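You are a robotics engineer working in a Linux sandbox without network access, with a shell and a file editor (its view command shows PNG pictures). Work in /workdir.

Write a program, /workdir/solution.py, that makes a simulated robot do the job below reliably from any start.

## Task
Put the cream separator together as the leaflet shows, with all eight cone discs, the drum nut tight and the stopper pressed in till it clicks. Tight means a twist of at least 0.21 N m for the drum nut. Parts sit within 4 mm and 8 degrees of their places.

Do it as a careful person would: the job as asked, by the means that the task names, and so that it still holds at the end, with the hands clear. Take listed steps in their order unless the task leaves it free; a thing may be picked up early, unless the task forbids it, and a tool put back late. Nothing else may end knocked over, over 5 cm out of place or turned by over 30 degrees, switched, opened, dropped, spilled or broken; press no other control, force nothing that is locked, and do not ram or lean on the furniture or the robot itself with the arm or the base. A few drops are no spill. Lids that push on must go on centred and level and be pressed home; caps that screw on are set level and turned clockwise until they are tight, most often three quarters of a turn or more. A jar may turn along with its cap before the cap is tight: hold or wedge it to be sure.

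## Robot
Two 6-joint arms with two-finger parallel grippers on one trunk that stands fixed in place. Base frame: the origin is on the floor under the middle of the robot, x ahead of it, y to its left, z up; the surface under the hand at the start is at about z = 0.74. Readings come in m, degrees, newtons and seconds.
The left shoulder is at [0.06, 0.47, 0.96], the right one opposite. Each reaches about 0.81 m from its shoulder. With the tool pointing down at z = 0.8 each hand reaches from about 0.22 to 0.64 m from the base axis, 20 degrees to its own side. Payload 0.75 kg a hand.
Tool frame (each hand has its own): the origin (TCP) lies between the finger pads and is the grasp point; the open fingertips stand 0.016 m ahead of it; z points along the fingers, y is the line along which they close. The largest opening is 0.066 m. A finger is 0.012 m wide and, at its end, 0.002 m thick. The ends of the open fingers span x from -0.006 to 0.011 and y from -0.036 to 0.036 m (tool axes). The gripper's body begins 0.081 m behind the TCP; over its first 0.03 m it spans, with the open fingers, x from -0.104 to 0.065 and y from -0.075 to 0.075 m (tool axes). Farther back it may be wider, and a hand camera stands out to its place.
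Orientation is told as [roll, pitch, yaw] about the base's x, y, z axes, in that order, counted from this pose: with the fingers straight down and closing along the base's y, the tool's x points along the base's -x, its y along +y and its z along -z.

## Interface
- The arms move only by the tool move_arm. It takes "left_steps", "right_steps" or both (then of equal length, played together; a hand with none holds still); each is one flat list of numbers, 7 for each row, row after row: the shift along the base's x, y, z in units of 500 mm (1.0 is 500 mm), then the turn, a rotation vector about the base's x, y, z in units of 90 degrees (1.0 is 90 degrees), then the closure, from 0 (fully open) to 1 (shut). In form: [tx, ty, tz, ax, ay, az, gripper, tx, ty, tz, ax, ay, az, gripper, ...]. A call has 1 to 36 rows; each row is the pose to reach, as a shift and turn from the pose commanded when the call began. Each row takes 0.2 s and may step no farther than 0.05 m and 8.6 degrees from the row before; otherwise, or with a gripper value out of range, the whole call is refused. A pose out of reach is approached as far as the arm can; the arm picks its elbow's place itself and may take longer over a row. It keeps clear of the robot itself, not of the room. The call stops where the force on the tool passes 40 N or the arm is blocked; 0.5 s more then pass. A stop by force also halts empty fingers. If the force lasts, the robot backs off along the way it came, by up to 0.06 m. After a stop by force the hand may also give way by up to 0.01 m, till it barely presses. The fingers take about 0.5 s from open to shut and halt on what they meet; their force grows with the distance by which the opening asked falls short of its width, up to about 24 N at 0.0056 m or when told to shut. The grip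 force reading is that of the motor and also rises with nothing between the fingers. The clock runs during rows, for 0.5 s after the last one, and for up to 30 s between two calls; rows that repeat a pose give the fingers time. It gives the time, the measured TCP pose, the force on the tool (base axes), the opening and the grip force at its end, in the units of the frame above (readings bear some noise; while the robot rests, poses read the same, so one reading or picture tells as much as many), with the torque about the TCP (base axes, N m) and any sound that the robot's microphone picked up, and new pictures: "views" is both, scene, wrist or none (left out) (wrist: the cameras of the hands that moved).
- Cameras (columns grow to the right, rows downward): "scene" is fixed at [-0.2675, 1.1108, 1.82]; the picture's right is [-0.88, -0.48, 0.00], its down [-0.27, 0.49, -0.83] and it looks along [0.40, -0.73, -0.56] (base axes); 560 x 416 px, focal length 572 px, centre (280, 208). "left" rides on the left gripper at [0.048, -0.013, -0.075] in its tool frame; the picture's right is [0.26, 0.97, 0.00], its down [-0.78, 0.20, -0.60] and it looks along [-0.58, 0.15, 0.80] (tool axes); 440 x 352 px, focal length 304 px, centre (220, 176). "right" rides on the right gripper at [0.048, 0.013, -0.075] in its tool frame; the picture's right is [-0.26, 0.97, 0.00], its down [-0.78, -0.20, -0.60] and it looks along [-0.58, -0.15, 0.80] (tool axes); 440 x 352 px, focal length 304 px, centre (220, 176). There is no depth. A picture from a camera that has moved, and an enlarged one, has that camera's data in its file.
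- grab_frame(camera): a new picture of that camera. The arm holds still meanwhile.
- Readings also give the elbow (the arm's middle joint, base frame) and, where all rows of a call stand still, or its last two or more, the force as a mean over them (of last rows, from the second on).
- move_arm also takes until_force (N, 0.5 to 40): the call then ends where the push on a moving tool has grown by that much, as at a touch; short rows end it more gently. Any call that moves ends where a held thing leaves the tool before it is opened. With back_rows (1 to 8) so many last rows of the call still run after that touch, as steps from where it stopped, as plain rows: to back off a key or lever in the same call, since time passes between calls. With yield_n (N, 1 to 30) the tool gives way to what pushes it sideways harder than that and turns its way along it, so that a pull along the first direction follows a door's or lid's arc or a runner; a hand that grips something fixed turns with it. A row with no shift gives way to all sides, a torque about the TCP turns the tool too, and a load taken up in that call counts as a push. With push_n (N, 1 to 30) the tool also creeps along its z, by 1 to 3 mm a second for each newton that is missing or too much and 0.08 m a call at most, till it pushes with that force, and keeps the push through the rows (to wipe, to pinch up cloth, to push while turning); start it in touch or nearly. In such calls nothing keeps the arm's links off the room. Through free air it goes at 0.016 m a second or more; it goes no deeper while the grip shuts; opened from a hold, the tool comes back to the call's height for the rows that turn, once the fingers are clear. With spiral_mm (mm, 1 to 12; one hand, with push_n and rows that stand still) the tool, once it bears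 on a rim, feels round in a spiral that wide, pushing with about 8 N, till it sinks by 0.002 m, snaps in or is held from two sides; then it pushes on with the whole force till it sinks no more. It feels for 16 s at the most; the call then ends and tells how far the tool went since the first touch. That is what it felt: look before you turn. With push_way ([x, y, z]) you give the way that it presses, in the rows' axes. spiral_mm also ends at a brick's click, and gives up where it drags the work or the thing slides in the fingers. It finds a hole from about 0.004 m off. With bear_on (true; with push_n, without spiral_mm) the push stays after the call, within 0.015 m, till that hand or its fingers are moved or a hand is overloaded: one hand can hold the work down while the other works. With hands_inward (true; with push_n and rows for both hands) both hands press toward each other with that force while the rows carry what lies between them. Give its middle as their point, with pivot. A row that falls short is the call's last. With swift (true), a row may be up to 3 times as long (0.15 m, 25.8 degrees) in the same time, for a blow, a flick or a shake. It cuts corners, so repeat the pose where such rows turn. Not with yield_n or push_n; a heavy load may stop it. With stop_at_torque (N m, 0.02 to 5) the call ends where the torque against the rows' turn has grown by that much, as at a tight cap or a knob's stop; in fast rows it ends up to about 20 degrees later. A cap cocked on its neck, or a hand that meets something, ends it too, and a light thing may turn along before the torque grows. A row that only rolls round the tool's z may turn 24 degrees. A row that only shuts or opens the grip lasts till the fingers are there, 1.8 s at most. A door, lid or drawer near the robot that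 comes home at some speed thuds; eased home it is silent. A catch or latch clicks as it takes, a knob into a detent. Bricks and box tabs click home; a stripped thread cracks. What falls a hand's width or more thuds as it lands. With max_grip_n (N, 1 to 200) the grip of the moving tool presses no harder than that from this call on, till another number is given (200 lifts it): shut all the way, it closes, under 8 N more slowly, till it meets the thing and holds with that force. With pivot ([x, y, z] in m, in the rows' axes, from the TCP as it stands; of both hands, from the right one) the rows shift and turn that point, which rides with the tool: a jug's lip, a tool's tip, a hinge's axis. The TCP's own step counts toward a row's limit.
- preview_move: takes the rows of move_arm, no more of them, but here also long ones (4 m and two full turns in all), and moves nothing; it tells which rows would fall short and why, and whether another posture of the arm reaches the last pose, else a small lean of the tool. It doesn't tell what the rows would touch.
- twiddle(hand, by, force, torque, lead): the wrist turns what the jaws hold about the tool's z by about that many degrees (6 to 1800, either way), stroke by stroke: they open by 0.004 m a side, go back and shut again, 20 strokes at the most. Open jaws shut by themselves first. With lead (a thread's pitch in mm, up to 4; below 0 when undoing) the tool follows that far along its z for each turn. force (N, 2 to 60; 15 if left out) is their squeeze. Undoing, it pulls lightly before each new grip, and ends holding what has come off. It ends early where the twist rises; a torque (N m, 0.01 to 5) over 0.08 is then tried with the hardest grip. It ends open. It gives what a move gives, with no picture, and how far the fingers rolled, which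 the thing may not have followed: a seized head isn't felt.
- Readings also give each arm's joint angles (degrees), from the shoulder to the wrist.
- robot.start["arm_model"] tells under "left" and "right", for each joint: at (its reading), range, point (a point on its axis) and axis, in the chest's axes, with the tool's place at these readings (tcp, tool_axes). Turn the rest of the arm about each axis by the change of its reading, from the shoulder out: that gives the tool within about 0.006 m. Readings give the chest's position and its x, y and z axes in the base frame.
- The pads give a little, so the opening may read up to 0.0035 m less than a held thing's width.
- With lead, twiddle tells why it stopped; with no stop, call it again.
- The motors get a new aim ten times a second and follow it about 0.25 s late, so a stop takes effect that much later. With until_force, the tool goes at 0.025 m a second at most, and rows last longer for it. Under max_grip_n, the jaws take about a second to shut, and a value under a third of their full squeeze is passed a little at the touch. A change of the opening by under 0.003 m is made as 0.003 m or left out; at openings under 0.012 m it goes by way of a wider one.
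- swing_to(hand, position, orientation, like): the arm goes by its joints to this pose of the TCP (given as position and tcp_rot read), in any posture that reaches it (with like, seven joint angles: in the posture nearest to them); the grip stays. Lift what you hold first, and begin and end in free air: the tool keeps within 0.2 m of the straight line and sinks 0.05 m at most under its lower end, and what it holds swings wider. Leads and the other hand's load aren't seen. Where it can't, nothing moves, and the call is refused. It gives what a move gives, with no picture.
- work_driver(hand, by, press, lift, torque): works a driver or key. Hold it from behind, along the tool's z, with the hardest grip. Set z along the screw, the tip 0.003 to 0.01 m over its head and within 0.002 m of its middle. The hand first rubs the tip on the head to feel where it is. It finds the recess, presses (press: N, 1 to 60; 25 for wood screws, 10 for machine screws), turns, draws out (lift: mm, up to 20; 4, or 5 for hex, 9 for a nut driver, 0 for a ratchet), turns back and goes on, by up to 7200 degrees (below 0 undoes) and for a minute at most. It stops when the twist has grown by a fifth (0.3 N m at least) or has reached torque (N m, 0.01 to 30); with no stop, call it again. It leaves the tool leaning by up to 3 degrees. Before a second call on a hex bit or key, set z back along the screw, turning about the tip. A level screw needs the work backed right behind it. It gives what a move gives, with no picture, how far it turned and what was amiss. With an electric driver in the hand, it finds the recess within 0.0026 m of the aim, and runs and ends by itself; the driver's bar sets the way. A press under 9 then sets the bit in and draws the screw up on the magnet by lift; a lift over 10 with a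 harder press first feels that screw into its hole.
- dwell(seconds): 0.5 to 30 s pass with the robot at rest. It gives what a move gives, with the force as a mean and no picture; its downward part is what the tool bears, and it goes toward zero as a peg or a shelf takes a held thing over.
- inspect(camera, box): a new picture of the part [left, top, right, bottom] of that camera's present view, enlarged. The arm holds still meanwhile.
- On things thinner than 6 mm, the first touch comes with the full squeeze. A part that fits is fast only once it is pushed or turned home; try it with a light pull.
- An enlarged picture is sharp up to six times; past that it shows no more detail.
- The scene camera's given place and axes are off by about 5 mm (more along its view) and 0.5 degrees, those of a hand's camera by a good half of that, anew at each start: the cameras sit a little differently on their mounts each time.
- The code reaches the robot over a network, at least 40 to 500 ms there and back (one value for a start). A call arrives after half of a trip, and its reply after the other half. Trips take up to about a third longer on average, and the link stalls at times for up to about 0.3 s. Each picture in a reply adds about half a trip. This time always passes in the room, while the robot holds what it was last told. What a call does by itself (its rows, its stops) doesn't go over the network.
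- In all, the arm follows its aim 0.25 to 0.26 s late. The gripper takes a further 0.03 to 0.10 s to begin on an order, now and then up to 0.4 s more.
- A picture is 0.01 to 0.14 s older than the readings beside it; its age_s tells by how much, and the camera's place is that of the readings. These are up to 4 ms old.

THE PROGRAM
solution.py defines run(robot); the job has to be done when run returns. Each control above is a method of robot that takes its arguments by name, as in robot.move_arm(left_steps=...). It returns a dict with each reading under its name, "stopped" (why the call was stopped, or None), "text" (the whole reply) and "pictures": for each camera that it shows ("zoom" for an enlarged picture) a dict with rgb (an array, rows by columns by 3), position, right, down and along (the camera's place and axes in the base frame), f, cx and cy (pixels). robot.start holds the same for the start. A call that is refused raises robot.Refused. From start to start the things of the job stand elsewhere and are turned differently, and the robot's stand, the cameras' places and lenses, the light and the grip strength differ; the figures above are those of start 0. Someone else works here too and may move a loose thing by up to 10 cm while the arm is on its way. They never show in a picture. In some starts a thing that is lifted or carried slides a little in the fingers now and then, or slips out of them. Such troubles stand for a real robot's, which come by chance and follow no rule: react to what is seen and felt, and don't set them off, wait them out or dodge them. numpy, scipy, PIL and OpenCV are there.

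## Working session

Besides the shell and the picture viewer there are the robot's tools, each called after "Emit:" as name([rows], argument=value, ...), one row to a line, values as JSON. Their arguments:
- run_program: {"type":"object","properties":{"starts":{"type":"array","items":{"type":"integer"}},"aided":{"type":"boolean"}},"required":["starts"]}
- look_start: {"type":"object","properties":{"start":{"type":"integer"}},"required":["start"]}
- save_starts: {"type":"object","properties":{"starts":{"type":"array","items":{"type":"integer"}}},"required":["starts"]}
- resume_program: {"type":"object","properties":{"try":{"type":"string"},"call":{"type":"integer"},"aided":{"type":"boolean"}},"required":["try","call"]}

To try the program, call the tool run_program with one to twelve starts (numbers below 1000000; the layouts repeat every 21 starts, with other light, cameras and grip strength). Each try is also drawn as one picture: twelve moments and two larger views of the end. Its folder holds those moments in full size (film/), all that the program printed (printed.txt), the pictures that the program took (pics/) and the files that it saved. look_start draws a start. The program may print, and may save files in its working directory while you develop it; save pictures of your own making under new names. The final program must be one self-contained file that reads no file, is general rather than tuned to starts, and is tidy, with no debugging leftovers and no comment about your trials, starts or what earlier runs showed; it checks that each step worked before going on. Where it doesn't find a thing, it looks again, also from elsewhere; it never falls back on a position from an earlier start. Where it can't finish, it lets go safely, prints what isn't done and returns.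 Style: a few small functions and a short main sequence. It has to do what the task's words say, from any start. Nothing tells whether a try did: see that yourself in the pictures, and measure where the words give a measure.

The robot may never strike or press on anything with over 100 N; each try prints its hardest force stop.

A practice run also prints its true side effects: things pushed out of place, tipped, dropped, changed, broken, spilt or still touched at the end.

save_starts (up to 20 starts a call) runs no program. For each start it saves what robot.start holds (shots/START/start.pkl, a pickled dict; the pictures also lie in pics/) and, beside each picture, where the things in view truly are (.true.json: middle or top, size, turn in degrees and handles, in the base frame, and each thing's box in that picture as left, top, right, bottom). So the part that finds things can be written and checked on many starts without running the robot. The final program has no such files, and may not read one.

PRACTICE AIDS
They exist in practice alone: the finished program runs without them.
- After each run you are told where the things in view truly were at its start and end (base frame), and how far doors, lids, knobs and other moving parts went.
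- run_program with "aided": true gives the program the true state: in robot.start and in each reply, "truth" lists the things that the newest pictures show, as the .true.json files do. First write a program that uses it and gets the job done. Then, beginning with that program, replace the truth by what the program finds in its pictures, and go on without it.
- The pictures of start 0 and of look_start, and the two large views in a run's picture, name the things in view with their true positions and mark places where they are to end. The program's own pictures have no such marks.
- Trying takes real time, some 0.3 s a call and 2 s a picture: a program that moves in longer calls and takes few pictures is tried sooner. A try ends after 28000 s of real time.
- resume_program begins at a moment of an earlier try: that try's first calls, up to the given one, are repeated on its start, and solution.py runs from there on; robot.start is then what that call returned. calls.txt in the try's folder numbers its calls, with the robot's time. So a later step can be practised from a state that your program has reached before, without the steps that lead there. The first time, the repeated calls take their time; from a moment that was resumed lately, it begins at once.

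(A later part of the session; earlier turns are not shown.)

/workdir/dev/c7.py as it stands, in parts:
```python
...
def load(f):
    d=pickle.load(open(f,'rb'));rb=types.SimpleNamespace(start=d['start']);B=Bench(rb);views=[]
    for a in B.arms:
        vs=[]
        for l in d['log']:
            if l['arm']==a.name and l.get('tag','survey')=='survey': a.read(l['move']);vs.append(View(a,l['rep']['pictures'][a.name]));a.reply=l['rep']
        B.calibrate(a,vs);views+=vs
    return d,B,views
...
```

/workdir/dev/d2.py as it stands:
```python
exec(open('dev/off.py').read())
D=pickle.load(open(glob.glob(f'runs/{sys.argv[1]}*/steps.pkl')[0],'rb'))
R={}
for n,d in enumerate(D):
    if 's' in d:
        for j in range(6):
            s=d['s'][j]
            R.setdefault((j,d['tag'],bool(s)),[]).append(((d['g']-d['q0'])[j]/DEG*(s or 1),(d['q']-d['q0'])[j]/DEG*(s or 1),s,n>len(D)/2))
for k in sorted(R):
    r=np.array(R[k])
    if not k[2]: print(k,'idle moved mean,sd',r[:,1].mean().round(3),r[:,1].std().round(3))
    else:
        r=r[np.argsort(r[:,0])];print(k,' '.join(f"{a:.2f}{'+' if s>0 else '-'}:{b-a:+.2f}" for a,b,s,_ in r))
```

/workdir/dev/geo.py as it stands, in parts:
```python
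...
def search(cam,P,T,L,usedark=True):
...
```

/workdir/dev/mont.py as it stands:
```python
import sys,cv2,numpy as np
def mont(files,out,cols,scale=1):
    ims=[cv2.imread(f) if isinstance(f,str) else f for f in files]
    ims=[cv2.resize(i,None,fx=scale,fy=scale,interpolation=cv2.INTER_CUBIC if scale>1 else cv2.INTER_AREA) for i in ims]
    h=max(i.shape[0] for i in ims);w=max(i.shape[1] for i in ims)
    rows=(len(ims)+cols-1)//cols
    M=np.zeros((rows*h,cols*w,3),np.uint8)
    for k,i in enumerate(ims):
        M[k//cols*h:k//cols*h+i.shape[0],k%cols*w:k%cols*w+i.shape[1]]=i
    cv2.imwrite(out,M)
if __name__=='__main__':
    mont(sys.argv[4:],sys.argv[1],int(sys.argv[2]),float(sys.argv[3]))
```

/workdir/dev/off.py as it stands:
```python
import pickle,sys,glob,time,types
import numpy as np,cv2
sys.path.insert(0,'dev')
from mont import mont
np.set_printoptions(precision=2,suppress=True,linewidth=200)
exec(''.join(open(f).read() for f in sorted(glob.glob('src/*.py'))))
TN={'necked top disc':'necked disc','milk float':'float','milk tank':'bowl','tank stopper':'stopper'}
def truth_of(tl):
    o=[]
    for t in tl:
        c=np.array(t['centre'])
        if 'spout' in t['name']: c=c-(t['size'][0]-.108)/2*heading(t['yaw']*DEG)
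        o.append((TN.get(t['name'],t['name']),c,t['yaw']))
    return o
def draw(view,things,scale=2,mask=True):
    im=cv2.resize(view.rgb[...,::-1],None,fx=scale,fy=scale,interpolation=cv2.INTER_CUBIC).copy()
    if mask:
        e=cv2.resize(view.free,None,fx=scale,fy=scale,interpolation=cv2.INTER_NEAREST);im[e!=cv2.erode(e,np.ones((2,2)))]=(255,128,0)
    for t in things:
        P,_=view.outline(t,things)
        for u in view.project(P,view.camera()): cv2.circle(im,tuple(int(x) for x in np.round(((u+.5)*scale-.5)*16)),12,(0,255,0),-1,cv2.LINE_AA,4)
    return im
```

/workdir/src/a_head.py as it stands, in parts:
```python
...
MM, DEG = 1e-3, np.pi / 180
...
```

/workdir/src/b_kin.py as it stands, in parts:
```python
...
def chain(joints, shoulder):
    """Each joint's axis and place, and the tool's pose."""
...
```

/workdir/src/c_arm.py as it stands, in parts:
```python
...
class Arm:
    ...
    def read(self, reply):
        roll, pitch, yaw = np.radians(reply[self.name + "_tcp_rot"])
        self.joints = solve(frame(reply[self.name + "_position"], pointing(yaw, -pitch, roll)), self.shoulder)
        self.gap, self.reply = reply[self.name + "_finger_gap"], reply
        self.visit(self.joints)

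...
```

```bash
cd /workdir; python3 dev/d2.py 013
```

```text
(0, 'A', False) idle moved mean,sd -0.011 0.037
(0, 'A', True) 0.02+:-0.10 0.03-:+0.04 0.03+:-0.00 0.07+:-0.09 0.09-:+0.00 0.10+:-0.04 0.11+:-0.10 0.11-:-0.06 0.11-:-0.04 0.12+:-0.13 0.13+:-0.10 0.14+:-0.12 0.16+:-0.16 0.18-:-0.01 0.20+:-0.17 0.20+:-0.11 0.22-:-0.06 0.22-:+0.07 0.23+:-0.12 0.24-:-0.03 0.24-:+0.00 0.24+:-0.20 0.25+:-0.06 0.26+:-0.08 0.28+:-0.24 0.29-:+0.13 0.32-:+0.04 0.32+:-0.25 0.32-:+0.06 0.33+:-0.03 0.33-:+0.05 0.36+:-0.33 0.40-:+0.17 0.43+:-0.17 0.44+:-0.03 0.44+:-0.43 0.44+:-0.45 0.49+:-0.27 0.50+:-0.47 0.51+:+0.07 0.55+:+0.06 0.55+:-0.55 0.56+:-0.00 0.58-:+0.23 0.59+:-0.06
(0, 'B', False) idle moved mean,sd -0.031 0.063
(0, 'B', True) 0.00+:-0.14 0.01+:-0.17 0.01+:-0.05 0.05+:-0.21 0.06+:+0.07 0.09+:-0.07 0.10+:+0.18 0.11-:+0.30 0.14-:+0.11 0.21+:-0.09 0.22+:-0.16 0.23+:+0.06 0.24+:-0.39 0.24-:+0.12 0.24+:-0.19 0.28+:-0.47 0.30-:-0.02 0.30+:+0.07 0.31+:-0.19 0.35+:-0.51 0.36+:-0.16 0.38+:-0.20 0.44-:+0.06 0.45+:-0.51 0.46-:+0.14 0.47+:-0.11 0.48+:-0.16 0.48+:-0.02 0.49-:+0.18 0.50+:-0.22 0.50+:-0.07 0.53+:-0.05 0.53-:-0.01 0.53+:-0.68 0.54+:-0.28 0.55+:-0.10 0.56-:+0.12 0.57+:-0.66 0.58+:-0.09 0.58-:+0.08 0.60+:+0.13
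(0, 'C', False) idle moved mean,sd -0.04 0.085
(0, 'C', True) 0.01+:-0.26 0.02+:-0.02 0.03-:+0.13 0.04+:-0.17 0.12+:-0.10 0.13+:-0.22 0.19-:+0.05 0.23+:-0.08 0.25+:-0.53 0.29+:-0.25 0.29-:+0.05 0.32+:-0.18 0.33+:-0.48 0.34+:-0.22 0.34+:-0.10 0.37+:-0.32 0.38-:+0.09 0.39-:-0.14 0.39+:-0.14 0.39+:-0.04 0.42-:+0.12 0.43+:-0.08 0.45+:-0.19 0.46-:+0.15 0.46+:-0.10 0.46-:-0.08 0.47-:+0.08 0.51+:-0.06 0.52-:-0.15 0.54-:+0.02 0.56+:-0.33 0.59+:-0.64 0.60+:-0.03 0.60+:-0.11
(0, 'D', False) idle moved mean,sd -0.032 0.07
(0, 'D', True) 0.00-:+0.09 0.03+:+0.02 0.04+:-0.17 0.05-:+0.07 0.05+:-0.04 0.06+:-0.07 0.06+:-0.21 0.07+:-0.27 0.09+:-0.12 0.09+:-0.19 0.10+:-0.12 0.13-:+0.01 0.13+:-0.19 0.13+:+0.23 0.15+:-0.19 0.20-:+0.20 0.23+:-0.12 0.23+:-0.09 0.24+:+0.03 0.24+:-0.08 0.27+:-0.06 0.29-:+0.12 0.29+:-0.18 0.30-:+0.11 0.34-:+0.18 0.34+:-0.10 0.34+:+0.12 0.35-:-0.14 0.35+:-0.14 0.36+:+0.06 0.36+:-0.14 0.36+:+0.05 0.39+:-0.17 0.40+:-0.09 0.43-:+0.16 0.44+:-0.43 0.45+:+0.01 0.47+:-0.07 0.52+:-0.55 0.52-:+0.32 0.54-:-0.06 0.56-:+0.42 0.57-:+0.22 0.57-:+0.02 0.59+:-0.20 0.60-:+0.07
(1, 'A', False) idle moved mean,sd 0.004 0.196
(1, 'A', True) 0.00+:-0.02 0.01+:-0.01 0.03-:+0.53 0.03+:+0.03 0.04+:-0.09 0.04-:-1.10 0.05+:-0.03 0.05+:-0.04 0.07-:+0.26 0.07+:-0.10 0.07-:+0.01 0.08+:-0.06 0.09-:+0.04 0.12-:+0.08 0.15+:-0.10 0.18+:-0.15 0.18-:-0.14 0.19+:-0.16 0.19-:+0.57 0.20+:-0.12 0.20+:-0.15 0.24-:+0.07 0.24+:-0.26 0.27+:-0.25 0.27+:-0.38 0.32-:-0.27 0.32-:-0.05 0.32+:-0.30 0.33+:-0.20 0.35-:-0.21 0.35+:-0.15 0.36-:-0.18 0.41+:-0.44 0.45-:-0.43 0.49-:-0.24 0.49+:-0.53 0.50+:-0.53 0.52-:-0.54 0.58+:-0.41
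(1, 'B', False) idle moved mean,sd -0.037 0.325
(1, 'B', True) 0.06-:+0.23 0.08+:-0.46 0.09-:+0.09 0.10-:-0.28 0.11+:-0.36 0.11+:-0.39 0.12-:+0.03 0.12-:-0.12 0.13+:-0.85 0.14-:+0.32 0.15-:+0.11 0.17-:-0.09 0.20+:-0.00 0.20+:-0.84 0.21-:-0.84 0.26+:-0.25 0.27+:-0.50 0.28-:-0.66 0.30-:-0.45 0.31+:-0.84 0.32-:-0.29 0.35-:-0.15 0.41-:-1.01 0.42+:-0.20 0.43-:-0.38 0.43+:-0.72 0.48-:-0.53 0.50-:-0.26 0.50-:-0.12 0.51-:-1.65 0.57+:-0.49 0.57-:-0.14 0.57-:-0.40 0.59-:-0.14
(1, 'C', False) idle moved mean,sd -0.029 0.323
(1, 'C', True) 0.01+:-0.11 0.01+:-0.49 0.02-:-0.64 0.03+:-1.04 0.03-:+0.24 0.03+:-0.76 0.04-:+0.04 0.07+:-0.41 0.07-:-1.35 0.08+:-0.56 0.09-:-0.12 0.15-:+0.13 0.15-:-0.34 0.17-:-0.96 0.18+:-0.19 0.19+:-0.27 0.20+:-0.54 0.22+:-0.28 0.23+:-0.53 0.23-:-0.75 0.23+:-0.19 0.26-:-0.77 0.27+:-0.34 0.28-:-0.08 0.28+:-0.77 0.30+:-0.80 0.36-:-0.40 0.36+:-0.23 0.39+:-0.76 0.42+:-0.42 0.42-:-0.69 0.47-:-0.02 0.48+:-0.58 0.49-:-0.17 0.50-:+0.42 0.53+:-0.42 0.54-:-0.16 0.58-:-0.20 0.58-:-0.56 0.59+:-0.55 0.59-:-0.43
(1, 'D', False) idle moved mean,sd 0.019 0.427
(1, 'D', True) 0.04-:+0.19 0.05+:-0.29 0.06-:-0.06 0.08+:-0.18 0.08-:-0.04 0.10-:-0.12 0.15-:-0.12 0.17+:-0.25 0.18+:-0.15 0.19-:-0.18 0.21+:-0.25 0.22+:-0.24 0.23-:-0.26 0.24-:-0.08 0.26+:-0.26 0.26-:-0.90 0.30+:-0.38 0.35-:-0.40 0.36-:-0.32 0.36+:-0.31 0.36-:-0.25 0.42-:-0.33 0.43-:-0.14 0.43+:-0.49 0.44+:-0.45 0.45+:-0.41 0.46-:-0.08 0.46-:+0.44 0.49+:-0.36 0.49-:+0.16 0.50+:-0.27 0.51+:-0.55 0.51-:-0.55 0.53+:+0.07 0.55+:-0.51 0.55+:-0.56 0.56+:-0.54 0.59-:-0.59 0.60+:-0.15
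(2, 'A', False) idle moved mean,sd 0.163 0.674
(2, 'A', True) 0.03+:+0.24 0.05+:-0.79 0.09-:-0.39 0.10-:-0.43 0.12-:-0.22 0.12-:-0.08 0.15-:-0.26 0.16-:+0.10 0.21-:-0.31 0.23-:-0.27 0.24-:+0.00 0.25-:-0.52 0.28-:-0.63 0.28-:-0.41 0.29-:-0.49 0.31+:-0.21 0.31+:+0.42 0.35+:-0.11 0.36-:-0.45 0.39-:+0.18 0.41-:-0.20 0.41-:-0.33 0.42+:+1.30 0.45+:-0.73 0.46+:-0.23 0.47+:+0.11 0.49+:-0.27 0.49+:-0.11 0.49-:-0.24 0.49+:-0.12 0.50-:-0.37 0.50-:-0.49 0.50-:+0.47 0.51+:-0.74 0.55+:-0.88 0.57+:-2.18 0.58+:-0.44 0.58-:-0.58 0.60-:-0.56
(2, 'B', False) idle moved mean,sd 0.183 0.464
(2, 'B', True) 0.02-:-0.42 0.02-:-0.56 0.06-:-0.95 0.06+:-2.29 0.08-:-1.34 0.08+:+0.59 0.09+:-0.83 0.10-:-0.39 0.11+:-0.33 0.13-:-0.40 0.13-:-0.78 0.17+:-0.48 0.18+:-0.87 0.18-:-0.54 0.20+:-1.10 0.21-:-0.07 0.23-:-0.56 0.24+:-0.06 0.24+:-3.79 0.26-:-0.47 0.26-:-0.48 0.29-:-0.83 0.30-:-0.52 0.31+:-0.62 0.34+:-0.23 0.35-:-0.55 0.35-:-0.42 0.35+:-0.60 0.36+:+0.98 0.37-:-0.36 0.38-:+0.32 0.40-:-0.44 0.40-:-0.30 0.42+:+2.54 0.44-:-0.98 0.46+:-1.27 0.47+:+1.45 0.48+:+0.81 0.49-:+0.17 0.49-:-0.51 0.55-:-0.57 0.60-:-0.45
(2, 'C', False) idle moved mean,sd 0.151 0.628
(2, 'C', True) 0.00+:-0.07 0.01-:-0.77 0.02-:-1.15 0.02+:+1.84 0.03-:-0.51 0.04-:-0.87 0.04-:-0.38 0.05-:+0.06 0.05-:-0.57 0.07-:-0.78 0.07-:-0.50 0.08-:-0.47 0.09-:-0.87 0.09-:-0.70 0.11-:-0.56 0.11-:-1.21 0.13+:-0.20 0.16+:-0.77 0.17-:-0.59 0.18+:-0.83 0.18+:-1.43 0.19-:-0.82 0.22-:-0.35 0.23-:-0.73 0.23-:-0.57 0.23-:-0.59 0.25-:-0.58 0.26-:-0.18 0.29+:-0.14 0.30-:+0.25 0.32-:-0.08 0.34+:-1.90 0.35-:-0.89 0.36-:-0.44 0.36-:-1.08 0.38+:-0.43 0.38-:-0.11 0.39-:-0.54 0.39+:-1.19 0.39+:+0.36 0.40-:-0.83 0.41-:-1.20 0.41-:-0.76 0.43+:-0.52 0.45-:+0.07 0.46-:-0.89 0.57-:+0.31 0.60-:-0.70
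(2, 'D', False) idle moved mean,sd 0.066 0.509
(2, 'D', True) 0.01+:-0.30 0.01-:-0.42 0.03-:-0.05 0.04-:-0.13 0.04+:+0.16 0.09-:-0.42 0.10-:-0.27 0.17-:-0.31 0.19-:-0.52 0.20-:-0.20 0.20+:-0.81 0.21+:+2.48 0.24-:-0.42 0.24-:-0.30 0.27-:-0.29 0.27+:+1.92 0.29-:-0.46 0.31+:+0.04 0.32-:-0.04 0.33-:-0.37 0.36+:+0.08 0.39+:-0.33 0.39-:-0.39 0.40+:-6.47 0.43-:-0.48 0.44-:-0.57 0.45+:-0.75 0.46-:-0.58 0.50-:-0.15 0.50-:+0.34 0.51+:+1.07 0.54-:-0.59 0.56+:+1.10 0.58+:-0.27
(3, 'A', False) idle moved mean,sd -0.069 0.128
(3, 'A', True) 0.03+:+0.03 0.05+:+0.06 0.06-:-0.32 0.10-:-0.50 0.14+:+0.16 0.17-:-0.16 0.18+:-0.12 0.20+:-0.12 0.20-:-0.21 0.20+:-0.12 0.22-:-0.21 0.22+:-0.16 0.23-:-0.22 0.23+:-0.17 0.24+:-0.02 0.30-:+0.12 0.31+:-0.22 0.32+:-0.27 0.32-:-0.57 0.32+:-0.27 0.33-:-0.03 0.33-:-0.03 0.33+:-0.27 0.34+:-0.14 0.34-:-0.51 0.37+:+0.04 0.38-:-0.38 0.40-:-0.30 0.43-:-0.02 0.44+:-0.19 0.44+:-0.21 0.47+:-0.22 0.48+:-0.17 0.48-:-0.48 0.50-:-0.21 0.50+:-0.02 0.55+:-0.02
(3, 'B', False) idle moved mean,sd 0.006 0.195
(3, 'B', True) 0.05-:-0.06 0.05+:-0.04 0.06+:+0.11 0.06+:-0.10 0.07-:-0.05 0.09+:+0.00 0.10+:-0.26 0.11+:+0.11 0.17+:-0.15 0.18-:-0.18 0.25+:-0.05 0.27+:-0.34 0.31+:-0.13 0.33+:+0.03 0.33+:-0.03 0.36-:-0.24 0.37+:-0.21 0.38+:-0.27 0.38+:-0.14 0.39+:-0.31 0.44-:+0.06 0.45-:+0.05 0.45+:-0.05 0.49+:-0.08 0.50+:-0.24 0.53-:-0.77 0.56+:+0.14 0.58+:-0.16
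(3, 'C', False) idle moved mean,sd -0.027 0.198
(3, 'C', True) 0.02-:-0.44 0.02+:-0.01 0.03+:-0.27 0.05+:+0.05 0.10+:+0.12 0.11-:-0.76 0.12+:-0.23 0.16+:+0.03 0.16-:-0.97 0.17-:-0.29 0.18+:+0.02 0.18-:-0.27 0.19-:-0.66 0.21+:-0.22 0.21+:-0.24 0.23-:-0.23 0.23-:-0.24 0.24-:-0.33 0.28+:-0.30 0.28+:-0.38 0.30-:+0.05 0.31+:-0.22 0.33-:+0.09 0.36+:-0.16 0.39+:-0.39 0.39-:-0.17 0.40-:-0.46 0.43+:-0.19 0.45+:-0.09 0.45+:-0.23 0.45-:-0.05 0.48+:+0.12 0.50+:+0.00 0.50-:-0.04 0.51+:-0.15 0.54+:-0.07 0.60+:+0.02
(3, 'D', False) idle moved mean,sd -0.029 0.188
(3, 'D', True) 0.01-:-0.01 0.10+:+0.28 0.12+:-0.03 0.13-:-0.67 0.13+:+0.22 0.14+:-0.03 0.15+:-0.32 0.21-:-0.22 0.21+:-0.19 0.22-:-0.23 0.22-:+0.06 0.23-:+0.06 0.23-:-0.30 0.23+:-0.09 0.24+:-0.21 0.25-:-0.04 0.26-:-0.61 0.27+:-0.04 0.27-:+0.05 0.30+:+0.00 0.30+:-0.00 0.32+:-0.32 0.34-:-0.04 0.37+:-0.02 0.39+:-0.27 0.39+:+0.04 0.39+:-0.18 0.40+:+0.09 0.46+:-0.21 0.49+:-0.02 0.51+:+0.37 0.53-:-0.21 0.53-:-0.13 0.53+:+0.26 0.55+:-0.08 0.56+:+0.03 0.59+:-0.50 0.59+:-0.09 0.60+:-0.12
(4, 'A', False) idle moved mean,sd 0.181 0.4
(4, 'A', True) 0.00-:+1.24 0.04-:+0.96 0.07+:-0.20 0.07+:-0.23 0.11-:-0.46 0.11-:+0.27 0.12+:+0.22 0.13+:-0.31 0.14+:-0.02 0.15-:-0.43 0.19-:-0.19 0.20+:+0.30 0.23-:+0.03 0.23-:-0.28 0.24-:+0.03 0.24+:-0.24 0.25-:-0.14 0.27-:+0.34 0.28-:-0.26 0.30-:-0.32 0.33+:-0.94 0.34-:-0.12 0.34-:+1.35 0.39-:-0.66 0.39-:-0.22 0.41-:+0.70 0.43-:+0.03 0.43-:-0.22 0.45+:-0.59 0.46-:-1.17 0.47+:-0.89 0.48+:-0.85 0.49-:-0.37 0.50-:+0.49 0.51-:-0.59 0.52-:-0.48 0.56-:-0.31 0.57-:-0.01 0.58-:-0.08 0.60-:+0.08
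(4, 'B', False) idle moved mean,sd 0.124 0.414
(4, 'B', True) 0.03-:+0.06 0.07-:-1.99 0.07+:-0.73 0.08-:+0.58 0.08-:-0.53 0.09-:-0.08 0.12-:+0.30 0.12+:+0.36 0.13+:-0.85 0.13+:-0.71 0.14-:-0.63 0.14-:+0.22 0.15-:+1.23 0.16-:+0.33 0.16-:-0.39 0.17-:-0.68 0.19-:-0.31 0.21+:-0.57 0.22-:-0.48 0.24-:+0.26 0.25-:+0.09 0.25+:-0.84 0.25+:-0.05 0.26+:-0.92 0.26-:-0.02 0.27+:+0.08 0.27+:-0.59 0.27-:-0.41 0.30-:-0.09 0.32-:-0.27 0.32-:+1.06 0.33-:-0.20 0.34-:-0.92 0.35-:-0.27 0.35-:+0.05 0.37+:-1.37 0.38-:-0.69 0.39-:-0.38 0.39-:-0.59 0.40+:-0.44 0.40-:-0.38 0.42-:-0.43 0.45+:-0.94 0.46-:-0.30 0.47+:+0.02 0.48-:+0.05 0.49+:-0.74 0.51-:+0.03 0.51-:-0.36 0.53-:-0.25 0.55-:-0.73 0.55-:-0.19 0.55-:-0.22 0.56+:-0.83 0.57-:-0.09
(4, 'C', False) idle moved mean,sd -0.014 0.478
(4, 'C', True) 0.01-:+0.24 0.01+:-0.77 0.02-:-0.61 0.04-:-0.75 0.05-:+0.10 0.07-:+0.02 0.14-:-0.05 0.14+:-0.58 0.20-:+0.49 0.20-:-0.01 0.22-:-0.06 0.23-:-0.17 0.26-:-0.17 0.26-:-0.25 0.27+:-0.87 0.30-:-0.10 0.32-:+0.05 0.35+:-0.57 0.35-:-0.27 0.36-:-0.36 0.36-:+0.88 0.41+:+0.01 0.42-:-0.37 0.43-:-0.20 0.43-:-0.55 0.43-:+0.03 0.43-:-0.49 0.43-:-0.42 0.47-:-0.16 0.53-:-0.56 0.53-:-0.74 0.53+:-0.96 0.54-:+0.47 0.55-:-0.31 0.55-:-0.73 0.57-:-0.45 0.58-:-0.79 0.58-:-0.46 0.59-:+0.12 0.59+:-0.71
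(4, 'D', False) idle moved mean,sd 0.148 0.616
(4, 'D', True) 0.01-:+0.17 0.05-:-0.22 0.05-:-0.46 0.05-:+0.20 0.07-:-0.66 0.08+:-0.44 0.09-:-0.10 0.10-:-0.06 0.10+:-0.80 0.11+:-0.52 0.16-:-0.09 0.20-:+0.84 0.22+:-0.23 0.22+:-0.37 0.23-:+0.37 0.23-:+0.21 0.24-:+0.01 0.25-:-0.12 0.27-:-0.26 0.27+:+0.19 0.29-:-0.13 0.30+:+0.25 0.34-:-0.17 0.34-:+0.04 0.35-:-0.33 0.36-:+0.05 0.37-:-0.63 0.37-:-0.26 0.40-:+0.33 0.43+:-0.49 0.43-:-0.57 0.45-:+0.11 0.48-:+0.86 0.50-:-0.52 0.51-:+0.87 0.51-:-0.51 0.51-:-0.37 0.52+:-1.11 0.52-:-0.04 0.55-:-0.09 0.56-:-0.16 0.59-:-0.51
(5, 'A', False) idle moved mean,sd 0.018 0.074
(5, 'B', False) idle moved mean,sd -0.0 0.117
(5, 'C', False) idle moved mean,sd 0.025 0.107
(5, 'D', False) idle moved mean,sd -0.001 0.119
```

```bash
cd /workdir; cat > dev/d3.py <<'E'
exec(open('dev/off.py').read())
D=pickle.load(open(glob.glob(f'runs/{sys.argv[1]}*/steps.pkl')[0],'rb'))
for n in list(range(0,22))+list(range(230,240)):
    d=D[n];print(n,d['tag'][0],(d['q0']/DEG).round(1),'want',(d['path'][-1]-d['q0'])/DEG,'got',(d['q']-d['q0'])/DEG)
print(np.array([d['q']/DEG for d in D[::25]]).round(1))
E
python3 dev/d3.py 013
```

```text
0 z [28.1 23.  70.1  0.1 87.1 -0.5] want [0. 0. 0. 0. 0. 0.] got [-0.01 -0.01 -0.04 -0.    0.05 -0.01]
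1 A [28.1 23.  70.   0.1 87.1 -0.5] want [ 0.    0.    0.   -0.33 -0.56  0.  ] got [-0.05 -0.01 -0.04 -0.3  -0.25 -0.04]
2 B [28.  22.9 70.  -0.2 86.9 -0.6] want [ 0.    0.    0.   -0.18  0.25  0.  ] got [-0.   -0.02  0.02 -0.    0.2  -0.  ]
3 C [28.  22.9 70.  -0.2 87.1 -0.6] want [0.82 0.   0.   0.   0.51 0.  ] got [ 0.57  0.08 -0.11 -0.    0.43  0.06]
4 z [28.6 23.  69.9 -0.2 87.5 -0.5] want [0. 0. 0. 0. 0. 0.] got [ 0.07 -0.03  0.01 -0.    0.12  0.07]
5 D [28.7 23.  69.9 -0.2 87.6 -0.4] want [ 0.    0.53  0.    0.   -0.34  0.  ] got [-0.03  0.61 -0.04 -0.   -0.17 -0.03]
6 A [28.6 23.6 69.9 -0.2 87.5 -0.4] want [ 0.    0.   -0.5   0.    0.14  0.  ] got [ 0.    0.04 -0.97  0.01  0.13  0.  ]
7 B [28.6 23.6 68.9 -0.2 87.6 -0.4] want [0.48 0.   0.   0.   0.12 0.  ] got [ 0.32 -0.05 -0.23 -0.    0.48  0.02]
8 C [29.  23.6 68.7 -0.2 88.1 -0.4] want [ 0.    0.    0.86  0.   -0.36  0.  ] got [-0.01  0.07 -0.06 -0.   -0.02 -0.01]
9 z [29.  23.6 68.6 -0.2 88.1 -0.4] want [0. 0. 0. 0. 0. 0.] got [ 0.02  0.    0.05 -0.    0.04  0.02]
10 D [29.  23.7 68.6 -0.2 88.1 -0.4] want [-0.57  0.    0.    0.3   0.    0.  ] got [-0.59 -0.01  0.02  0.3  -0.   -0.  ]
11 A [28.4 23.6 68.7  0.1 88.1 -0.4] want [0.44 0.   0.58 0.   0.   0.  ] got [ 0.4  -0.01  0.14 -0.    0.57  0.  ]
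12 B [28.8 23.6 68.8  0.1 88.7 -0.4] want [-0.49  0.    0.    0.   -0.55  0.  ] got [-0.67  0.   -0.07  0.   -0.34 -0.08]
13 C [28.1 23.6 68.7  0.1 88.3 -0.5] want [ 0.   -0.72  0.91  0.    0.    0.  ] got [-0.06  0.63 -0.08  0.09  0.36 -0.06]
14 z [28.1 24.3 68.7  0.2 88.7 -0.5] want [0. 0. 0. 0. 0. 0.] got [-0.   -0.13  0.17 -0.   -0.04 -0.  ]
15 D [28.1 24.1 68.8  0.2 88.7 -0.5] want [ 0.    0.    0.58  0.   -0.16  0.  ] got [-0.01  0.05  0.31 -0.   -0.06 -0.01]
16 A [28.1 24.2 69.1  0.2 88.6 -0.6] want [-0.33  0.    0.    0.   -0.25  0.  ] got [-0.38 -0.05 -0.04  0.   -0.11  0.02]
17 B [27.7 24.1 69.1  0.2 88.5 -0.5] want [ 0.    0.    0.09  0.   -0.55  0.  ] got [ 0.01  0.05 -0.74 -0.1   0.19  0.02]
18 C [27.7 24.2 68.4  0.1 88.7 -0.5] want [ 0.    0.    0.64  0.   -0.67  0.  ] got [ 0.02  0.03 -0.61  0.01 -0.12  0.02]
19 z [27.7 24.2 67.8  0.1 88.5 -0.5] want [0. 0. 0. 0. 0. 0.] got [-0.03 -0.04  0.15 -0.    0.2  -0.03]
20 D [27.7 24.2 67.9  0.1 88.7 -0.5] want [-0.29 -0.59  0.    0.    0.    0.  ] got [-0.41  0.   -0.29 -0.    0.49 -0.01]
21 A [27.3 24.2 67.6  0.1 89.2 -0.5] want [ 0.    0.    0.49  0.   -0.58  0.  ] got [-0.02 -0.02  0.22  0.   -0.5   0.08]
230 D [20.1 24.4 96.9 11.2 61.4 -0.9] want [0.13 0.   0.   0.   0.08 0.  ] got [-0.05 -0.21  0.33  0.15 -0.36  0.12]
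231 A [20.  24.2 97.2 11.3 61.  -0.7] want [ 0.    0.    0.   -0.32  0.07  0.  ] got [-0.1  -0.04  0.15  0.25 -0.13  0.06]
232 B [19.9 24.1 97.4 11.6 60.9 -0.7] want [ 0.    0.   -0.35  0.    0.4   0.  ] got [-0.21 -0.26  0.21  0.34 -0.04 -0.19]
233 C [19.7 23.9 97.6 11.9 60.8 -0.9] want [ 0.   -0.79  0.   -0.57  0.    0.  ] got [-0.15  0.02  0.32  0.06 -0.49  0.24]
234 z [19.6 23.9 97.9 12.  60.3 -0.6] want [0. 0. 0. 0. 0. 0.] got [-0.09 -0.21  0.39  0.27 -0.51 -0.01]
235 D [19.5 23.7 98.3 12.2 59.8 -0.6] want [ 0.    0.   -0.54  0.    0.22  0.  ] got [-0.15 -0.    0.05  0.35 -0.01 -0.33]
236 A [19.3 23.7 98.3 12.6 59.8 -1. ] want [ 0.    0.    0.   -0.34  0.33  0.  ] got [-0.06 -0.25  0.49  0.17 -0.61  0.24]
237 B [19.3 23.4 98.8 12.8 59.2 -0.7] want [ 0.45 -0.57  0.    0.    0.    0.  ] got [-0.06 -0.43  0.75  0.19 -1.    0.26]
238 C [19.2 23.  99.6 12.9 58.2 -0.5] want [ 0.81 -0.74  0.    0.    0.    0.  ] got [-0.05 -0.08  0.21  0.14 -0.27  0.13]
239 z [19.2 22.9 99.8 13.1 57.9 -0.3] want [0. 0. 0. 0. 0. 0.] got [-0.13 -0.2   0.43  0.4  -0.56 -0.05]
[[ 28.1  23.   70.    0.1  87.1  -0.5]
 [ 27.4  24.1  67.7   0.1  88.5  -0.6]
 [ 29.2  24.   68.5   1.6  89.7  -0.7]
 [ 26.6  25.1  65.4   1.3  95.   -1.2]
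 [ 26.8  28.5  53.9   1.  102.6  -1.4]
 [ 27.3  47.   17.1   0.7 122.1  -1.4]
 [ 26.2  44.4  60.9  -0.4  98.2  -1.4]
 [ 25.5  35.2  78.1   0.1  83.9  -2.1]
 [ 23.3  28.9  88.3   4.   71.3  -1.6]
 [ 20.5  25.2  95.3  10.   63.1  -1.4]
 [ 17.4  21.3 103.8  18.4  53.4  -0.3]
 [ 41.4  34.4  58.9  -2.8  61.3   3.4]
 [ 40.5  34.2  61.3  -5.4  61.8   5.2]
 [ 40.2  33.7  63.5  -5.7  62.    5.6]
 [ 40.5  33.2  64.6  -8.6  63.3   6.9]
 [ 39.5  32.6  67.7  -9.5  64.3   7.1]
 [ 38.9  32.3  71.1 -10.4  63.7   7.1]
 [ 38.8  31.6  77.7 -11.6  63.9   6.6]
 [ 38.7  29.2  83.5 -11.7  66.    5.9]
 [ 39.6  24.5  88.1 -10.5  71.2   5.3]
 [ 39.1  21.1  85.9 -10.8  86.8   4. ]]
```

```bash
cd /workdir; cat > dev/d1.py <<'E'
exec(open('dev/off.py').read())
D=pickle.load(open('runs/012_start0/steps.pkl','rb'));sh=np.array([.06,-.47,.96])
for n,d in enumerate(D):
    ax,pl,t=chain(d['q'],sh);J=np.cross(ax,pl[3]-pl);d['tau']=J@d['F']+ax@d['M'];d['lead']=(d['path'][-1]-d['q'])/DEG;d['n']=n
    if n<32: print(d['tag'][0],np.sign(d['path'][-1]-d['aim0']).astype(int),d['lead'],d['tau'])
for blk in range(3):
  for tags in(('go','hold'),'ABC'):
    S=[d for d in D[blk*110:blk*110+110] if d['tag'] in tags];o=[]
    for j in range(6):
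        A=np.array([[d['tau'][j],1] for d in S]);y=np.array([d['lead'][j] for d in S]);c=np.linalg.lstsq(A,y,rcond=None)[0];o.append(f'{c[0]:.2f}{c[1]:+.2f}({np.std(y-A@c):.2f})')
    print(blk,tags[0],*o)
E
python3 dev/d1.py
```

```text
g [-1  1 -1  1 -1 -1] [ 0.3  -0.07  0.16 -1.1  -0.89  0.14] [ 0.12 -2.04  1.12  0.03 -0.07  0.1 ]
g [ 1  1  1 -1 -1 -1] [ 0.65  0.44  0.31 -1.16 -0.34  0.51] [-0.21 -1.41 -1.21  0.11  0.09  0.11]
g [-1 -1 -1  1  1  1] [ 0.17 -1.41  0.01 -0.77 -0.6   0.9 ] [ 0.11  2.71  1.55 -0.1  -0.11 -0.12]
h [0 0 0 0 0 1] [ 0.18 -1.35  0.02 -0.77 -0.58  0.91] [ 0.08  2.51  1.35 -0.04 -0.06 -0.07]
g [ 1  1 -1  1  1 -1] [ 0.78  0.31 -0.51 -0.9  -0.06  0.22] [-0.12 -1.62  1.05 -0.08 -0.02  0.06]
g [-1 -1  1 -1 -1  1] [ 0.21 -1.26  0.4  -1.19 -0.45  0.66] [ 0.11  2.57 -1.03  0.04  0.09 -0.11]
h [0 0 0 0 0 1] [ 0.23 -1.22  0.35 -1.19 -0.45  0.68] [ 0.06  2.73 -0.72  0.06  0.14 -0.08]
g [-1 -1 -1 -1 -1 -1] [ 0.13 -1.33 -0.18 -1.18 -0.62  0.28] [0.53 2.85 1.04 0.07 0.11 0.07]
g [1 1 1 1 1 1] [ 0.7   0.08  0.89 -1.   -0.67  0.63] [-0.29 -1.36 -1.15 -0.09 -0.09 -0.08]
h [0 0 0 0 0 1] [ 0.68  0.11  0.75 -1.   -0.58  0.72] [-0.15 -1.44 -1.04 -0.08 -0.07 -0.08]
g [ 1  1 -1  1  1  1] [ 0.66  0.36 -0.67 -0.81 -0.28  0.47] [-0.26 -1.35  1.39 -0.07 -0.06 -0.09]
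g [-1 -1  1 -1 -1 -1] [ 0.27 -1.21  0.4  -1.3  -0.59  0.22] [ 0.25  2.69 -0.98  0.07  0.1   0.14]
h [0 0 0 0 0 1] [ 0.27 -1.18  0.37 -1.3  -0.59  0.22] [ 0.36  2.49 -0.8   0.1   0.07  0.1 ]
g [-1 -1  1  1 -1  1] [ 0.14 -1.06  0.34 -0.75 -0.42  0.88] [ 0.33  2.26 -1.06 -0.06  0.13 -0.05]
g [ 1  1 -1 -1  1 -1] [ 0.68  0.32 -0.54 -1.   -0.38  0.12] [-0.04 -1.75  1.24  0.07 -0.09  0.15]
h [0 0 0 0 0 1] [ 0.64  0.21 -0.32 -1.   -0.49  0.08] [-0.67 -1.44  1.13  0.11 -0.11  0.14]
g [-1  1 -1 -1  1  1] [ 0.21  0.33 -0.47 -1.29 -0.35  0.73] [-0.04 -1.53  1.3   0.08 -0.09 -0.01]
g [ 1 -1  1  1 -1 -1] [ 0.6  -1.19  0.54 -0.7  -0.65  0.02] [-0.29  2.52 -1.05 -0.09  0.1   0.07]
h [0 0 0 0 0 1] [ 0.59 -1.15  0.48 -0.7  -0.63  0.01] [-0.27  2.68 -0.79 -0.09  0.12  0.04]
z [-1  1 -1  1  1 -1] [ 0.11 -0.06  0.1  -0.9  -0.34  0.14] [ 0.15 -0.03 -0.68 -0.1   0.08  0.11]
A [-1  1 -1  1  1 -1] [ 0.28  0.02 -0.07 -1.14 -0.48  0.29] [ 0.24 -1.06 -0.1  -0.08  0.05  0.1 ]
B [-1 -1  1  1  1 -1] [ 0.07 -0.32 -0.11 -0.88 -0.09  0.28] [-0.05  0.77 -0.96 -0.01 -0.07  0.15]
C [ 1  1  1  1  1 -1] [ 0.45  0.03  0.04 -1.07 -0.69  0.26] [ 0.31 -0.49  0.45 -0.07  0.08  0.12]
A [-1 -1 -1  1  1 -1] [ 0.15 -0.04  0.03 -0.79 -0.43  0.28] [ 0.41 -0.81  0.33  0.04 -0.05  0.08]
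B [-1 -1 -1  1  1 -1] [ 0.32 -0.53 -0.08 -0.87 -0.24  0.37] [-0.12  0.51 -0.51 -0.03 -0.12 -0.02]
C [-1  1  1  1  1 -1] [ 0.03 -0.07 -0.03 -0.77 -0.43  0.16] [-0.35 -0.33  0.52 -0.07 -0.09  0.04]
A [ 1 -1  1  1  1 -1] [ 0.55 -0.28 -0.09 -0.97 -0.61 -0.01] [-0.16 -0.14  1.15  0.01 -0.09  0.07]
B [-1  1  1  1  1  1] [ 0.55 -0.15  0.15 -1.05 -0.6   0.16] [ 0.15 -0.49 -0.26  0.01  0.08  0.09]
C [-1  1 -1  1  1  1] [ 0.1   0.03 -0.02 -0.61 -0.33  0.18] [ 0.04 -0.88 -0.06 -0.1  -0.05 -0.08]
A [-1 -1  1  1  1  1] [ 0.12 -0.04  0.04 -0.92 -0.16  0.2 ] [-0.11 -0.11 -0.27 -0.07 -0.09 -0.09]
B [ 1  1 -1  1  1 -1] [ 0.71  0.03 -0.12 -0.98  0.04  0.23] [-0.33 -0.09 -1.09 -0.03  0.07 -0.03]
C [-1 -1  1  1 -1 -1] [ 0.2  -0.06  0.06 -0.89 -0.17  0.08] [ 0.78 -0.03 -1.01 -0.1   0.1   0.03]
0 go -0.65+0.41(0.15) -0.35-0.32(0.15) -0.34+0.15(0.23) -2.05-1.00(0.12) -0.04-0.51(0.18) -2.68+0.48(0.18)
0 A -0.25+0.20(0.15) -0.10-0.08(0.15) 0.13-0.17(0.28) -0.92-0.68(0.18) 0.08-0.05(0.36) 0.36-0.14(0.20)
1 go -0.79+0.57(0.13) -0.37+0.63(0.15) -0.34+0.08(0.18) -2.47-1.07(0.13) -1.03-0.86(0.17) -2.05+0.95(0.18)
1 A -0.43+0.49(0.17) -0.16+0.46(0.11) -0.02+0.11(0.14) -0.54-0.74(0.13) -0.86-0.75(0.29) 1.26-0.52(0.68)
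2 go -0.56+0.36(0.22) -0.37-0.49(0.24) -0.62-0.26(0.41) -1.98-1.34(0.18) -0.62-0.14(0.34) -1.09+0.95(0.15)
2 A -0.04+0.11(0.11) -0.03-0.07(0.13) -0.11-0.69(0.37) -0.66-0.95(0.22) 0.38+0.02(0.28) 0.49+0.34(0.24)
```

```bash
cd /workdir; cat > dev/d4.py <<'E'
exec(open('dev/off.py').read())
import re
D=pickle.load(open('runs/012_start0/steps.pkl','rb'));E=[]
for n,d in enumerate(D):
    j=np.array(eval(re.search(r'right_joint angles: (.*)',d['text']).group(1)))[[0,1,3,4,5,6]]
    E.append(d['q']/DEG-j)
E=np.array(E);print(E[:20].mean(0),E[:20].std(0),E[110:130].mean(0),E[110:130].std(0))
for n in range(19,60):
    d=D[n];print(n,d['tag'],'aim',(d['path'][-1]-D[18]['path'][-1])/DEG,'q',(d['q']-D[18]['path'][-1])/DEG, [l for l in d['text'].split('\n') if not l.startswith(('left','right','chest'))])
E
python3 dev/d4.py
```

```text
[ 0.01 -0.11  0.15  0.   -0.08  0.05] [0.03 0.04 0.07 0.03 0.04 0.04] [-0.   -0.09  0.1   0.   -0.08  0.04] [0.05 0.04 0.04 0.04 0.04 0.07]
19 zero aim [-0.59  1.15 -0.48  0.7   0.63 -0.01] q [-0.7   1.21 -0.57  1.6   0.97 -0.15] ['time_s: 32.2']
20 A aim [-0.7   1.21 -0.69  1.54  0.97 -0.15] q [-0.98  1.19 -0.62  2.69  1.45 -0.44] ['time_s: 34.0']
21 B aim [-0.98  0.81 -0.62  2.69  1.45 -0.74] q [-1.04  1.13 -0.52  3.57  1.55 -1.02] ['time_s: 36.0']
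22 C aim [-0.59  1.13 -0.2   3.57  1.55 -1.02] q [-1.04  1.1  -0.24  4.63  2.24 -1.28] ['time_s: 37.5']
23 A aim [-1.04  1.1  -0.25  4.63  1.65 -1.28] q [-1.19  1.14 -0.27  5.43  2.08 -1.56] ['time_s: 39.0']
24 B aim [-1.05  0.66 -0.27  5.43  2.08 -1.56] q [-1.37  1.18 -0.2   6.3   2.32 -1.93] ['time_s: 41.0']
25 C aim [-1.36  1.18 -0.19  6.3   2.32 -1.93] q [-1.38  1.26 -0.15  7.06  2.76 -2.09] ['time_s: 42.5']
26 A aim [-0.8   0.92 -0.15  7.06  2.76 -2.09] q [-1.35  1.2  -0.07  8.04  3.36 -2.08] ['time_s: 44.1']
27 B aim [-0.87  1.2   0.11  8.04  3.36 -2.08] q [-1.41  1.36 -0.05  9.09  3.96 -2.24] ['time_s: 46.1']
28 C aim [-1.41  1.36 -0.05  9.06  3.96 -1.99] q [-1.51  1.32 -0.02  9.68  4.29 -2.17] ['time_s: 47.5']
29 A aim [-1.51  1.32 -0.02  9.68  4.22 -1.65] q [-1.63  1.36 -0.07 10.6   4.38 -1.85] ['time_s: 49.2']
30 B aim [-1.16  1.36 -0.23 10.6   4.38 -1.85] q [-1.87  1.32 -0.1  11.58  4.33 -2.09] ['time_s: 51.2']
31 C aim [-1.87  1.32 -0.1  11.01  3.78 -2.09] q [-2.07  1.39 -0.16 11.9   3.95 -2.16] ['time_s: 52.6']
32 A aim [-2.07  1.39 -0.16 11.56  3.95 -2.04] q [-2.34  1.41 -0.22 12.26  4.72 -2.16] ['time_s: 54.2']
33 B aim [-2.34  1.41 -0.22 11.67  4.36 -2.16] q [-2.48  1.45 -0.28 12.55  4.85 -2.17] ['time_s: 56.2']
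34 C aim [-2.48  1.41 -0.28 12.1   4.85 -2.17] q [-2.69  1.4  -0.18 12.84  4.85 -2.27] ['time_s: 57.6']
35 A aim [-2.69  1.4  -0.18 12.38  4.85 -2.2 ] q [-2.88  1.46 -0.18 13.11  5.21 -2.27] ['time_s: 59.2']
36 B aim [-2.79  1.46  0.01 13.11  5.21 -2.27] q [-3.18  1.43  0.3  13.94  5.82 -2.29] ['time_s: 61.2']
37 C aim [-3.18  1.43 -0.29 13.94  5.24 -2.29] q [-3.41  1.52 -0.76 14.71  5.71 -2.22] ['time_s: 62.6']
38 A aim [-3.41  1.52 -0.53 14.51  5.71 -2.22] q [-3.58  1.6  -0.75 15.26  6.36 -2.19] ['time_s: 64.2']
39 B aim [-3.15  1.6  -0.75 15.26  5.88 -2.19] q [-3.55  1.62 -0.75 16.15  6.4  -2.2 ] ['time_s: 66.3']
40 C aim [-3.55  1.62 -0.24 16.15  6.4  -1.71] q [-3.69  1.62 -0.28 17.06  6.93 -1.62] ['time_s: 67.7']
41 A aim [-3.11  1.62 -0.73 17.06  6.93 -1.62] q [-3.65  1.67 -1.1  17.86  7.54 -1.53] ['time_s: 69.2']
42 B aim [-3.41  1.67 -1.1  17.86  7.28 -1.53] q [-3.85  1.64 -1.02 18.74  7.64 -1.54] ['time_s: 71.3']
43 C aim [-3.31  1.64 -1.02 18.74  7.64 -1.04] q [-3.61  1.63 -0.99 19.39  8.24 -0.82] ['time_s: 72.7']
44 A aim [-3.61  1.63 -0.99 19.04  8.24 -0.38] q [-3.86  1.69 -1.03 19.75  8.59 -0.28] ['time_s: 74.3']
45 B aim [-3.57  1.15 -1.03 19.75  8.59 -0.28] q [-4.03  1.55 -1.06 20.44  8.95 -0.15] ['time_s: 76.3']
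46 C aim [-4.03  1.55 -1.06 20.44  8.48 -0.48] q [-4.09  1.59 -1.06 21.21  8.75 -0.43] ['time_s: 77.7']
47 A aim [-3.66  1.59 -1.06 21.21  8.6  -0.43] q [-4.08  1.64 -1.12 21.9   8.88 -0.4 ] ['time_s: 79.3']
48 B aim [-4.08  1.64 -0.93 21.47  8.88 -0.4 ] q [-4.12  1.59 -0.33 22.27  9.1  -0.2 ] ['time_s: 81.3']
49 C aim [-4.12  1.55 -0.35 22.27  9.1  -0.2 ] q [-4.3   1.56 -0.16 23.08  8.96 -0.14] ['time_s: 82.8']
50 A aim [-3.91  1.56 -0.16 23.08  8.65 -0.14] q [-4.28  1.6  -0.2  23.77  9.17 -0.06] ['time_s: 84.4']
51 B aim [-4.28  1.6  -0.2  23.49  9.17 -0.47] q [-4.48  1.52 -0.02 24.51  9.3  -0.25] ['time_s: 86.4']
52 C aim [-4.48  1.52  0.04 24.51  9.3  -0.13] q [-4.54  1.57  0.08 25.26  9.69  0.29] ['time_s: 87.8']
53 A aim [-4.54  1.57 -0.42 25.26  9.34  0.29] q [-4.62  1.68 -0.72 26.    9.67  0.39] ['time_s: 89.4']
54 B aim [-4.62  1.68 -0.72 25.78  9.36  0.39] q [-4.76  1.63 -0.55 26.62  9.5   0.55] ['time_s: 91.4']
55 C aim [-4.76  1.17 -0.55 26.62  9.25  0.55] q [-4.85  1.6  -0.5  27.24  9.33  0.67] ['time_s: 92.8']
56 A aim [-4.85  1.6  -0.5  26.83  9.22  0.67] q [-5.14  1.58 -0.34 27.44  9.2   0.63] ['time_s: 94.4']
57 B aim [-4.86  1.58 -0.43 27.44  9.2   0.63] q [-5.31  1.65 -0.22 28.22  9.32  0.72] ['time_s: 96.4']
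58 C aim [-5.31  1.12  0.31 28.22  9.32  0.72] q [-5.46  1.59  0.21 28.89  9.58  0.77] ['time_s: 97.8']
59 A aim [-5.16  1.1   0.21 28.89  9.58  0.77] q [-5.45  1.57  0.32 29.69  9.67  0.94] ['time_s: 99.5']
```

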